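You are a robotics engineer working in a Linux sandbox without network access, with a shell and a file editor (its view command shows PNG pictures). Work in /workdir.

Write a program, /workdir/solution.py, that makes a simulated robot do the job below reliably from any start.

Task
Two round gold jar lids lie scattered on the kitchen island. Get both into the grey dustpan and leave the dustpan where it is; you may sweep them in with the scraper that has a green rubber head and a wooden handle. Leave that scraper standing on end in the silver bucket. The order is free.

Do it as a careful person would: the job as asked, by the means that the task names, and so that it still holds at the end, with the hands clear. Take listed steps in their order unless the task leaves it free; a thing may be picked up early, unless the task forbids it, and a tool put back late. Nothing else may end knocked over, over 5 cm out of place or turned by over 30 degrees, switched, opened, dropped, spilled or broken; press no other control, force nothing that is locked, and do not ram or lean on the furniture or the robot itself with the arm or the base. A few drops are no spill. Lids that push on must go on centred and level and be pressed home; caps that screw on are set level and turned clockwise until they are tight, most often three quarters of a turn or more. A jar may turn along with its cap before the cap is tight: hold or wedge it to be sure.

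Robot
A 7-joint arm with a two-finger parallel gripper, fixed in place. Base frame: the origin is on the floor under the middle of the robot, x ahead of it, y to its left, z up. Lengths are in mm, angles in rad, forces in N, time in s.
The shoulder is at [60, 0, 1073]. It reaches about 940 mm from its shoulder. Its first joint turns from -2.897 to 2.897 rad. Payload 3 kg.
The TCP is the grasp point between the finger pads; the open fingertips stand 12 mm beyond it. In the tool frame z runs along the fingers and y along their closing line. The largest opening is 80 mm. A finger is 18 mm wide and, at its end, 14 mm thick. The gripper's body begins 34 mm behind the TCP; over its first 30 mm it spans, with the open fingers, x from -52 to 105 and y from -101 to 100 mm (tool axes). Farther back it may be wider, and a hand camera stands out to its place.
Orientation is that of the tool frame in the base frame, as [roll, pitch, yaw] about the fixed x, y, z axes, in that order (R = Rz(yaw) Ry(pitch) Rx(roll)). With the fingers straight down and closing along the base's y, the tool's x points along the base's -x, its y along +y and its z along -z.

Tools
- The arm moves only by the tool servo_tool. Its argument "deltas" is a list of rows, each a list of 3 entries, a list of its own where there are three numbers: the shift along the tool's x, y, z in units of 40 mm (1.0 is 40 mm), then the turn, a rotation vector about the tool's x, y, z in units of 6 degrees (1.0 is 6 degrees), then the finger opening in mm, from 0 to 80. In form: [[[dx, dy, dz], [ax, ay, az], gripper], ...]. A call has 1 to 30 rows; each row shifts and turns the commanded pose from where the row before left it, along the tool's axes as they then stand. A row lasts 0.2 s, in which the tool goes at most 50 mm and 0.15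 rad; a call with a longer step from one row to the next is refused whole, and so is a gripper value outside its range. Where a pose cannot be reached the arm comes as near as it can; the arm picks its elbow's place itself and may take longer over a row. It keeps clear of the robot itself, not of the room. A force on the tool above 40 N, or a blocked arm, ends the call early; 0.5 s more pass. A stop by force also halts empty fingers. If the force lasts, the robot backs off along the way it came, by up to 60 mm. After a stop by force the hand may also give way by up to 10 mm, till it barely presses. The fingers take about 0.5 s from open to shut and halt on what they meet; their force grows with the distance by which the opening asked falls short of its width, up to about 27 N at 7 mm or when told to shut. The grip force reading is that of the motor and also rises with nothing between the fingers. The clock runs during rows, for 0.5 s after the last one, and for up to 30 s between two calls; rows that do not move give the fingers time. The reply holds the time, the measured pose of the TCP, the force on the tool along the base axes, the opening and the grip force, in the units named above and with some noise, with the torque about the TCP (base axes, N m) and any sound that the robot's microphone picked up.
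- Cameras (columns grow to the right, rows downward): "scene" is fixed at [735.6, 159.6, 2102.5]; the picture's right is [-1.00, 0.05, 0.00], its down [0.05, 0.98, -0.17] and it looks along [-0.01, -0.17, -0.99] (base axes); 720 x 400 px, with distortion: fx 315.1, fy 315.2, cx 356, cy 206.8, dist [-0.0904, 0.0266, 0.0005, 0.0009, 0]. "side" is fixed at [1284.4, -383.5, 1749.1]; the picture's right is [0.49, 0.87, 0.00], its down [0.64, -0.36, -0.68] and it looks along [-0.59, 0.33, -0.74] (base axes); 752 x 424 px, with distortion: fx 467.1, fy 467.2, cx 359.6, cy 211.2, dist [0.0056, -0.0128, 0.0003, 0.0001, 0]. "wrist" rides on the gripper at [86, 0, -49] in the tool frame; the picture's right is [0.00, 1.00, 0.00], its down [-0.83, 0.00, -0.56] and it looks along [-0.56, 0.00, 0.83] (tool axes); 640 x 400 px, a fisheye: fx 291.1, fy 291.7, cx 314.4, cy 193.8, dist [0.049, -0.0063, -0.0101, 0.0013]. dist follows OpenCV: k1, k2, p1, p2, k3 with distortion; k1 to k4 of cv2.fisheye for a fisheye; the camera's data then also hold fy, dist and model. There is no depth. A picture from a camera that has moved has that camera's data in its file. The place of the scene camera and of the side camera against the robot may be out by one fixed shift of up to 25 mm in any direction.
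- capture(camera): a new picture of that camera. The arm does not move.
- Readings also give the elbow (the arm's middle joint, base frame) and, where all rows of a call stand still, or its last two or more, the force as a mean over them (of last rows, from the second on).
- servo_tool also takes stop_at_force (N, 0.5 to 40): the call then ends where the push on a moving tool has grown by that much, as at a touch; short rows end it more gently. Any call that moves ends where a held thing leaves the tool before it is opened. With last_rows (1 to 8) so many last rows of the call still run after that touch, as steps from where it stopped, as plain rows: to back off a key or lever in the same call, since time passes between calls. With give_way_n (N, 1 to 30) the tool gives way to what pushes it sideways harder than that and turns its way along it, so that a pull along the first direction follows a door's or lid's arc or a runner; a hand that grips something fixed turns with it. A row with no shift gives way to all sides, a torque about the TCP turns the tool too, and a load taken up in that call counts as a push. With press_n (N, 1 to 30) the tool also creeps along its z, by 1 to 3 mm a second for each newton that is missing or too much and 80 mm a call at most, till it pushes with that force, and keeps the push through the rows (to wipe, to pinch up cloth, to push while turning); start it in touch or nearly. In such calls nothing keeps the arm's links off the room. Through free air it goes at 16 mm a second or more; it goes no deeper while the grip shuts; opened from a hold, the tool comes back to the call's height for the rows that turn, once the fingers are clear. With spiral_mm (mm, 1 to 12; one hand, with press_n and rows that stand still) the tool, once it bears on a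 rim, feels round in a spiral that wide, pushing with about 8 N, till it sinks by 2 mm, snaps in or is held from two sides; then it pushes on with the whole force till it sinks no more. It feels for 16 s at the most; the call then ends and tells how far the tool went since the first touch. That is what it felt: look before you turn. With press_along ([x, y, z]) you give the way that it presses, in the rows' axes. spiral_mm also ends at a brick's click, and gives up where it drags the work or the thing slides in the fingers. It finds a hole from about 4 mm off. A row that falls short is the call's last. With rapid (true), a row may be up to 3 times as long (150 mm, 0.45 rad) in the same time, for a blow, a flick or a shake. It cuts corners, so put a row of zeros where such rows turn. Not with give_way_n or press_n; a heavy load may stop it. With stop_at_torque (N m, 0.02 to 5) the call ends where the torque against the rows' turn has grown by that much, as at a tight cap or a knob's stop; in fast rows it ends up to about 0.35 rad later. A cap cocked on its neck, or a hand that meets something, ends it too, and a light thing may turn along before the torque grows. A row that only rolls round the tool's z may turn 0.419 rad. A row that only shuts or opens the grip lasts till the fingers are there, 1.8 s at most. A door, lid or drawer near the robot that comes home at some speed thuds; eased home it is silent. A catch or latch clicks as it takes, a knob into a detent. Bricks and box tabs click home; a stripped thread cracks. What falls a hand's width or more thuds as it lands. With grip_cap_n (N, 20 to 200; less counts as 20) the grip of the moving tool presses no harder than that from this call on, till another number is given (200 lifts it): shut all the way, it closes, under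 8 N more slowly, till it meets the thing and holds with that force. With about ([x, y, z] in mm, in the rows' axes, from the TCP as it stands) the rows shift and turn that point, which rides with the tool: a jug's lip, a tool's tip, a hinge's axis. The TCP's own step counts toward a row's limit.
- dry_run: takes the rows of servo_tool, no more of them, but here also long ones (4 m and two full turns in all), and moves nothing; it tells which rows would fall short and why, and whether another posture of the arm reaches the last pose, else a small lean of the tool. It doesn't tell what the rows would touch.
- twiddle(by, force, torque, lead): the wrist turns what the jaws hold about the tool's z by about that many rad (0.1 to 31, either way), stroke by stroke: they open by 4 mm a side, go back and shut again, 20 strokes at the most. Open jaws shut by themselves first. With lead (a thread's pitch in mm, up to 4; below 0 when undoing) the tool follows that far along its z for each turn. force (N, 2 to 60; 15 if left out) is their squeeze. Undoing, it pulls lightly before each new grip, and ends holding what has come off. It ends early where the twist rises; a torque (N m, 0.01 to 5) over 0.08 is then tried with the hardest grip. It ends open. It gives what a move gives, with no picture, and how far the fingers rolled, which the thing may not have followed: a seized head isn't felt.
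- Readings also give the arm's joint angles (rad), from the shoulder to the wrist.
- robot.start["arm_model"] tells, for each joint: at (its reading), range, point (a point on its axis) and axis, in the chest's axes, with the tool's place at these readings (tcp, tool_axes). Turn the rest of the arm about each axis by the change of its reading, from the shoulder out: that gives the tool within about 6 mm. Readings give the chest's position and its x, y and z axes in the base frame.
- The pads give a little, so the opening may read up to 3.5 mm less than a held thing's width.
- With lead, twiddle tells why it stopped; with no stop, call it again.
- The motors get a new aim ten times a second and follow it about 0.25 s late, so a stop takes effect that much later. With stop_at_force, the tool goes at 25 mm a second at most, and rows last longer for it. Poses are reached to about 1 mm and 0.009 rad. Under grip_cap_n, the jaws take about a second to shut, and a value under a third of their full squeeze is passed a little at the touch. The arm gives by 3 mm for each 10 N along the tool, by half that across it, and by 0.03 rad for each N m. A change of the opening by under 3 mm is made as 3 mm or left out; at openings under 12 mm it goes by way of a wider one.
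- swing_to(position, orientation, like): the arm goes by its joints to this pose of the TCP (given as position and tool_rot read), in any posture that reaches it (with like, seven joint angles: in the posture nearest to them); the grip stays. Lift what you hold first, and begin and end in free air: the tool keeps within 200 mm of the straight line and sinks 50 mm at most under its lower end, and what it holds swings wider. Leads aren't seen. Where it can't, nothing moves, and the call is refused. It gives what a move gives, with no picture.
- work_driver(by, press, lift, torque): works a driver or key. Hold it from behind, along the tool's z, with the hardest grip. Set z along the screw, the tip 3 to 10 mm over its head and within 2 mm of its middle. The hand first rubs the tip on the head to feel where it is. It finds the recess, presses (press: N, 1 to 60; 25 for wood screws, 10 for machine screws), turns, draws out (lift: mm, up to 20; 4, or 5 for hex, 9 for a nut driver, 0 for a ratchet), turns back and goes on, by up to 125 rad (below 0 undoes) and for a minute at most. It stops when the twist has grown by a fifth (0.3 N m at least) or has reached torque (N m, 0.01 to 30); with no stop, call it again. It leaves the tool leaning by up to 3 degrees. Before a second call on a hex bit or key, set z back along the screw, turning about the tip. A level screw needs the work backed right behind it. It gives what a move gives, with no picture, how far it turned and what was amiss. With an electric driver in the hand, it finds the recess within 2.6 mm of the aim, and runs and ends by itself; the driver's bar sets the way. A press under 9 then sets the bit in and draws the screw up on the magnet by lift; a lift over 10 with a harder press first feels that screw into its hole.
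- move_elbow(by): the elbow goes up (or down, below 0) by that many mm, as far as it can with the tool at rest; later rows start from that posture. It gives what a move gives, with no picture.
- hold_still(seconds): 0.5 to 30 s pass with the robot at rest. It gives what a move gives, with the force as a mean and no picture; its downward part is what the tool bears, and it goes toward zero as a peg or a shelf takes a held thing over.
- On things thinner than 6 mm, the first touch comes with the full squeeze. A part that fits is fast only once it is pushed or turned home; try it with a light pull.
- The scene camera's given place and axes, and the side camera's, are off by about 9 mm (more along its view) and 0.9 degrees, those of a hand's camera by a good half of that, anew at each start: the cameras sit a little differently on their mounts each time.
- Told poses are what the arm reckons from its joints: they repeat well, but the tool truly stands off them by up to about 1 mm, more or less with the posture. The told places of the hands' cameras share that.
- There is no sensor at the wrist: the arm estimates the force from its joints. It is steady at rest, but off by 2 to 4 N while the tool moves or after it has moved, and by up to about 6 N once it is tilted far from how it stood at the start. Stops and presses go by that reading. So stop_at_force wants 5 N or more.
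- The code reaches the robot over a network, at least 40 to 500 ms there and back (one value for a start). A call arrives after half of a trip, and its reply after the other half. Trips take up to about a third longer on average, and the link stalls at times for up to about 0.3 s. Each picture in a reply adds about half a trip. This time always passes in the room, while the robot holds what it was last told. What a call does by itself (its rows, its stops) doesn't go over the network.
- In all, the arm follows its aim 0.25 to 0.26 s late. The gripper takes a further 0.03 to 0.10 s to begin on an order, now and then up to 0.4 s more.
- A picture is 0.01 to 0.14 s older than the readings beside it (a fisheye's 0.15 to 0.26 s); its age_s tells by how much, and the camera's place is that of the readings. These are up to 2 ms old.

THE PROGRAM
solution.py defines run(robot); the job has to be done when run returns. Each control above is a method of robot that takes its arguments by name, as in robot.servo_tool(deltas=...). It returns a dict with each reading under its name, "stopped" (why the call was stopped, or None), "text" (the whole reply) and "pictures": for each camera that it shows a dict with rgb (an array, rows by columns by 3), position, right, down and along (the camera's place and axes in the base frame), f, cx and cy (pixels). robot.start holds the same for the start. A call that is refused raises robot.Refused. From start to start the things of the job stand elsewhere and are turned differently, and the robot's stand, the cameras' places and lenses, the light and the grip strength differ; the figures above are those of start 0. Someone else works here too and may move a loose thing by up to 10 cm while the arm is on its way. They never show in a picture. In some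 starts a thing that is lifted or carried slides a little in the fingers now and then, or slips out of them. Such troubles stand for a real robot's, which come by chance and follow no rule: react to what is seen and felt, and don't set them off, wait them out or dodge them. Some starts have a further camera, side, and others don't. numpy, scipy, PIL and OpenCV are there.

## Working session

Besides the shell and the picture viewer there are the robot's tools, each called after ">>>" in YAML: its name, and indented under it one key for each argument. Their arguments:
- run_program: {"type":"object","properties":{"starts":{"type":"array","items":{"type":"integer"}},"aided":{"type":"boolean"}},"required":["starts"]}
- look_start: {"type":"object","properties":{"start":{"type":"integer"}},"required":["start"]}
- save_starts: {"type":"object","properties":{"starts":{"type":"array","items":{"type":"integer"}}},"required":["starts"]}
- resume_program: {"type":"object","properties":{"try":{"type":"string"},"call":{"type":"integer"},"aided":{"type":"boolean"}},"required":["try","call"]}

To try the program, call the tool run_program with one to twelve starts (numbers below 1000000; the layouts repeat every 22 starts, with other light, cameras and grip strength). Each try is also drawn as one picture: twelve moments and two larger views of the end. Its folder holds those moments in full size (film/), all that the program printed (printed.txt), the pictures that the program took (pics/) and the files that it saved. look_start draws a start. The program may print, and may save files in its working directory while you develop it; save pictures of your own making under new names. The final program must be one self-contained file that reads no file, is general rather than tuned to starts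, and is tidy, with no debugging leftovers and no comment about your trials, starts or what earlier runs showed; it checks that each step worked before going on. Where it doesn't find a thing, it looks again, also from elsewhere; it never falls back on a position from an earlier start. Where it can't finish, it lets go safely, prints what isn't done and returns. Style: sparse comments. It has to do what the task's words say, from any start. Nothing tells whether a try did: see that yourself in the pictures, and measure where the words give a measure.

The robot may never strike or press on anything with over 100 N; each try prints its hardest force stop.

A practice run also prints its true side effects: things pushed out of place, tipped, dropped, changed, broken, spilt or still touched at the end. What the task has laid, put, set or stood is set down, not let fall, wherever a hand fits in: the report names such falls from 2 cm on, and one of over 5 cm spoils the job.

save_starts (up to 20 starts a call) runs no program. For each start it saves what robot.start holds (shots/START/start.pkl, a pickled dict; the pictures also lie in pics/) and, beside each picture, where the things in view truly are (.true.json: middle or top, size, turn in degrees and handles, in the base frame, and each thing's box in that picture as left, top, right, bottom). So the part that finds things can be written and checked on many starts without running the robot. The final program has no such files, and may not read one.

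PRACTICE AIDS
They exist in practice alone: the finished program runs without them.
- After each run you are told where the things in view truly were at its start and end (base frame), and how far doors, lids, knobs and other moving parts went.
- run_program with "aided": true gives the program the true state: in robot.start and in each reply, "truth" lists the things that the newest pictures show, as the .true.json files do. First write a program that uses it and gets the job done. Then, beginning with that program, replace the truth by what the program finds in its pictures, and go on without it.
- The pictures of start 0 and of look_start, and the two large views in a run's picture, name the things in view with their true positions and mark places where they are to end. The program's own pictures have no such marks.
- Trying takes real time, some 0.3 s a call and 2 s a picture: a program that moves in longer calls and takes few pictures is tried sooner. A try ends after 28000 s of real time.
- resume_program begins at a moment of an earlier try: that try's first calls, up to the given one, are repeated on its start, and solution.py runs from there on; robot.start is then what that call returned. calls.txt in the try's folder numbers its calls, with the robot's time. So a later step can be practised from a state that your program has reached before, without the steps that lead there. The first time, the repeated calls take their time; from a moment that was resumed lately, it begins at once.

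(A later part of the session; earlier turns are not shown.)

View /workdir/dev/ends_021.png

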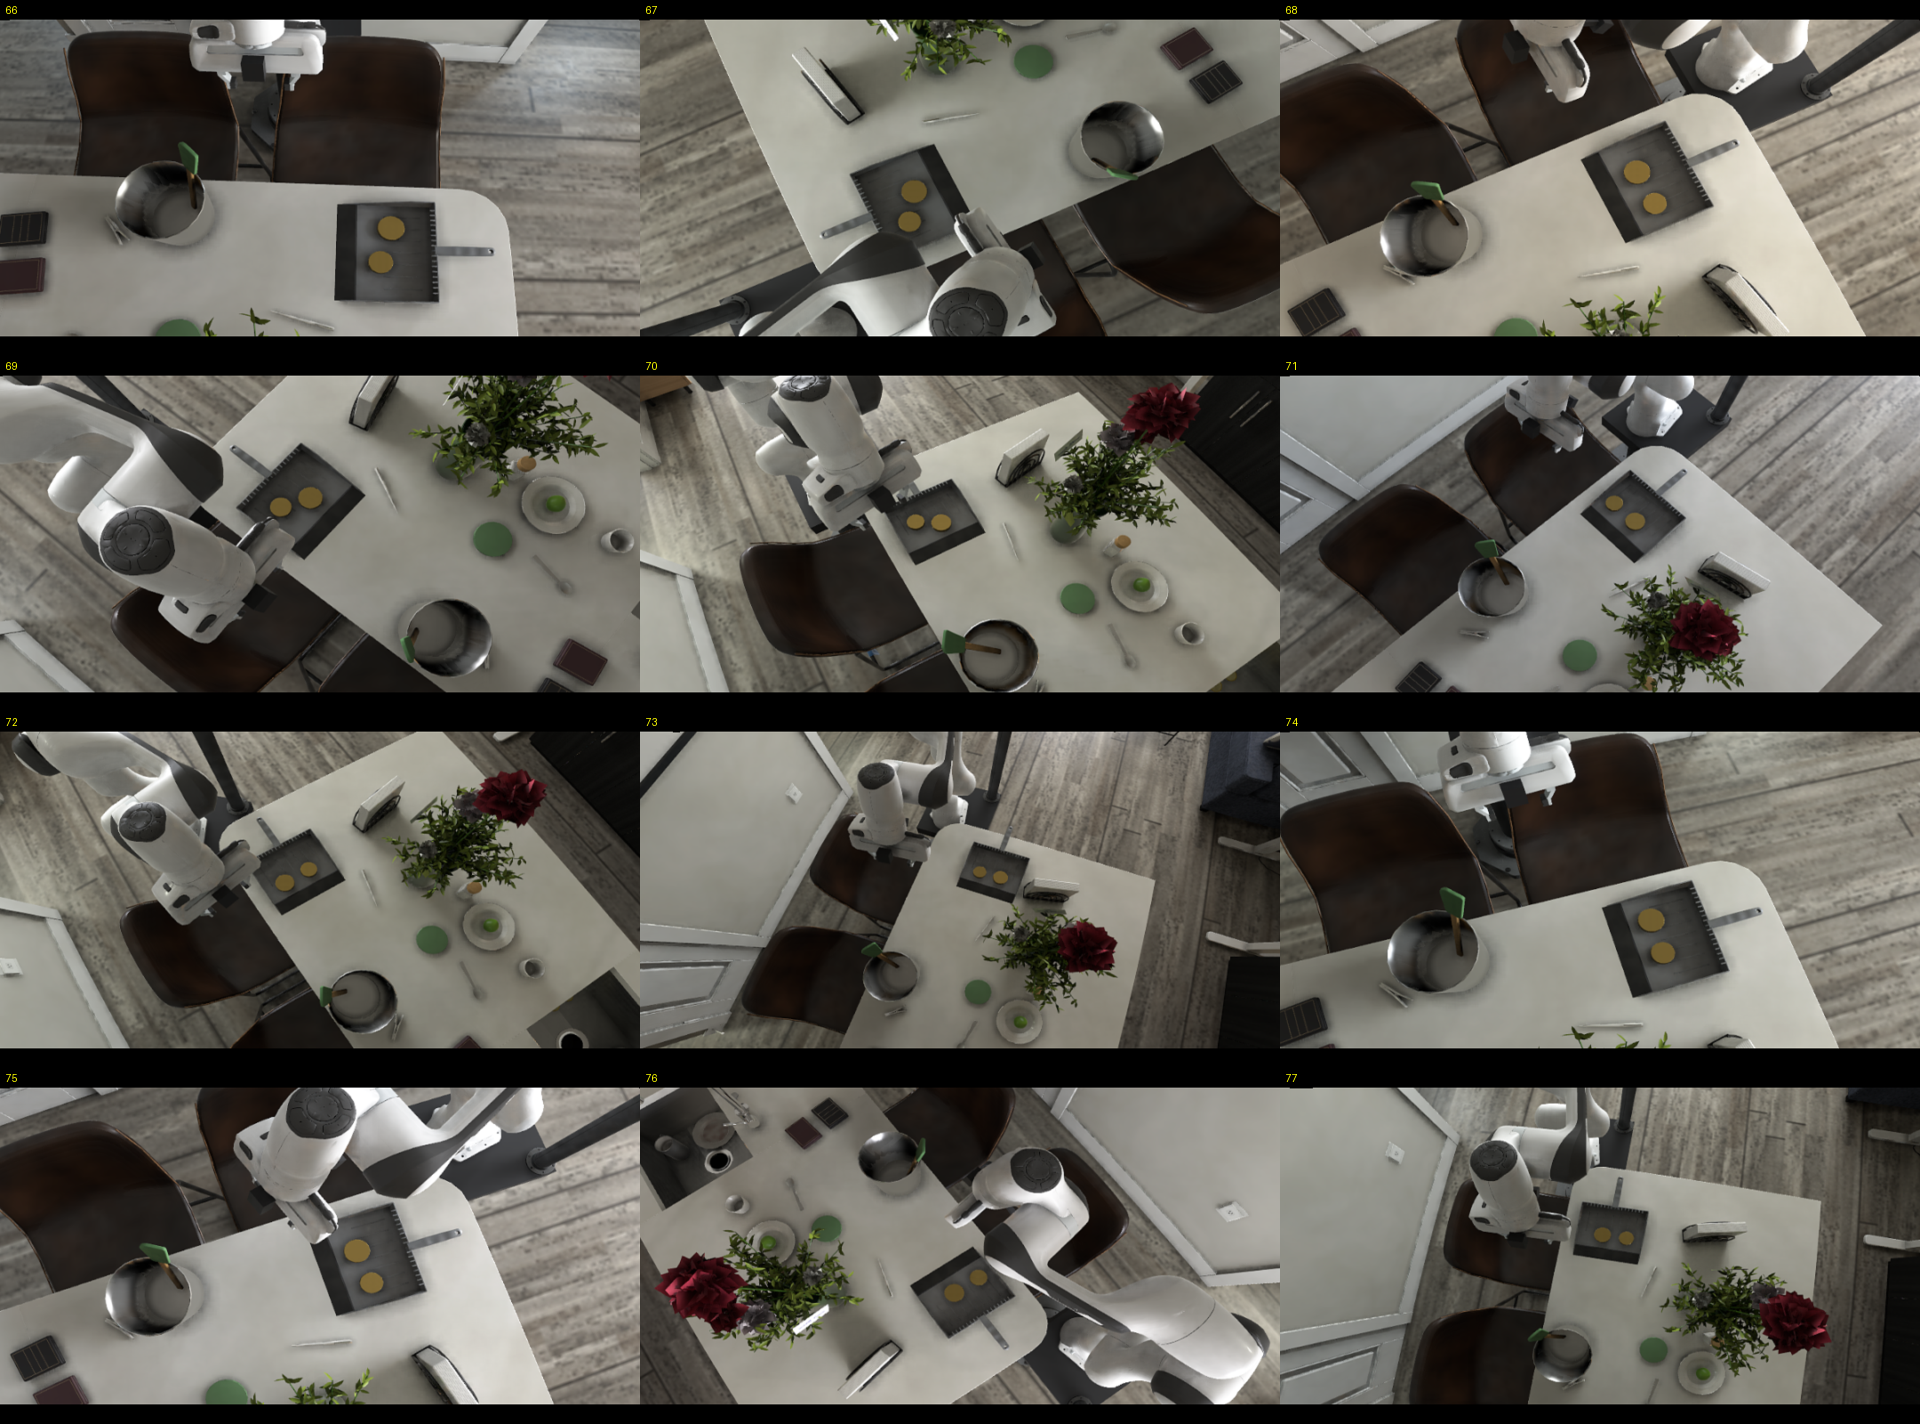

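View /workdir/dev/ends_022.png

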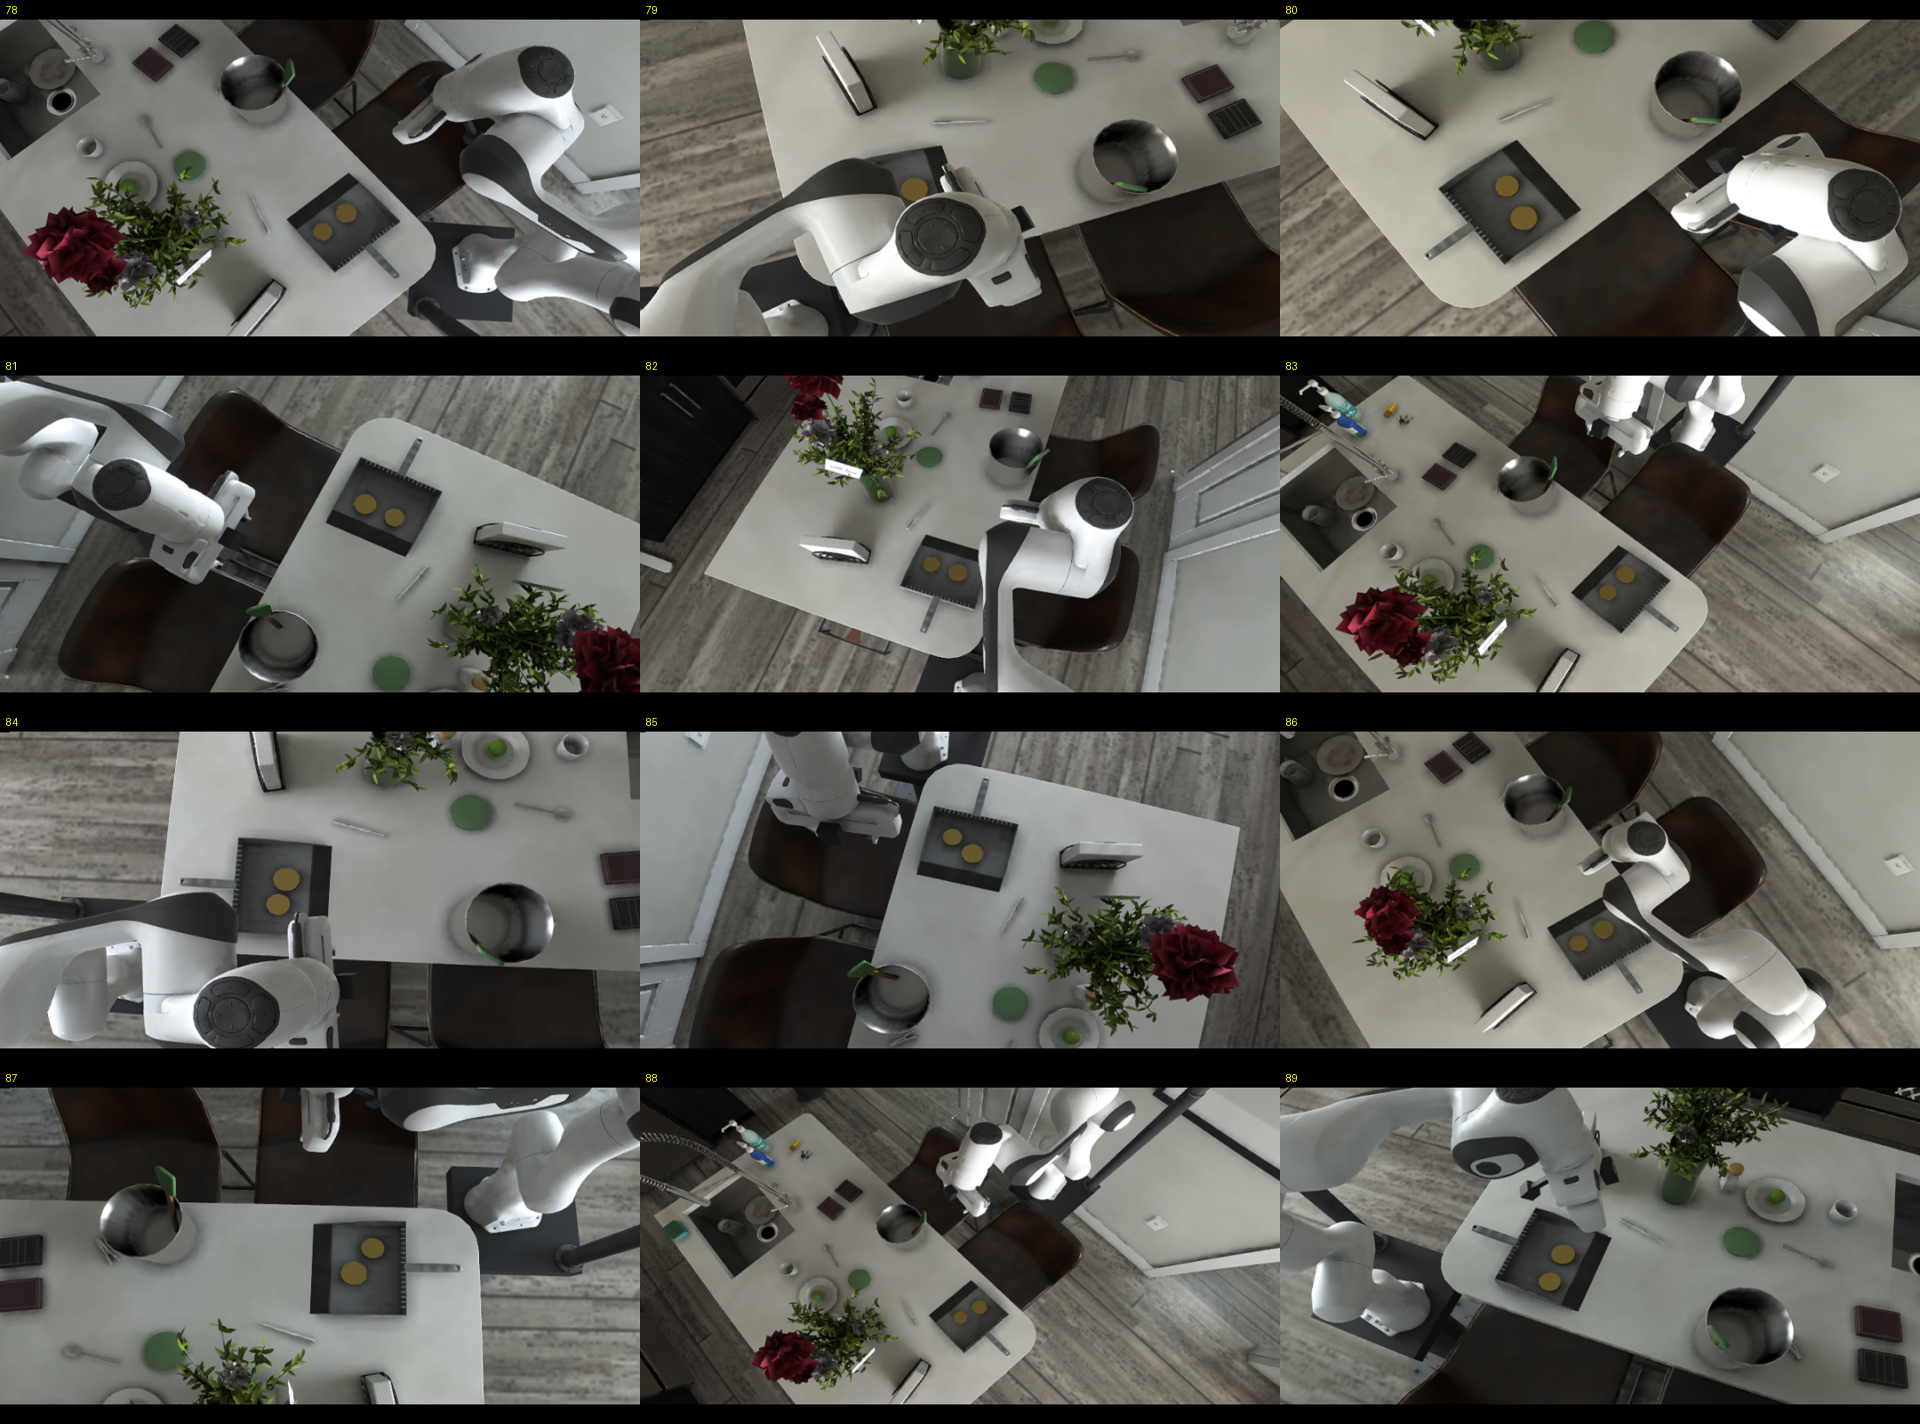

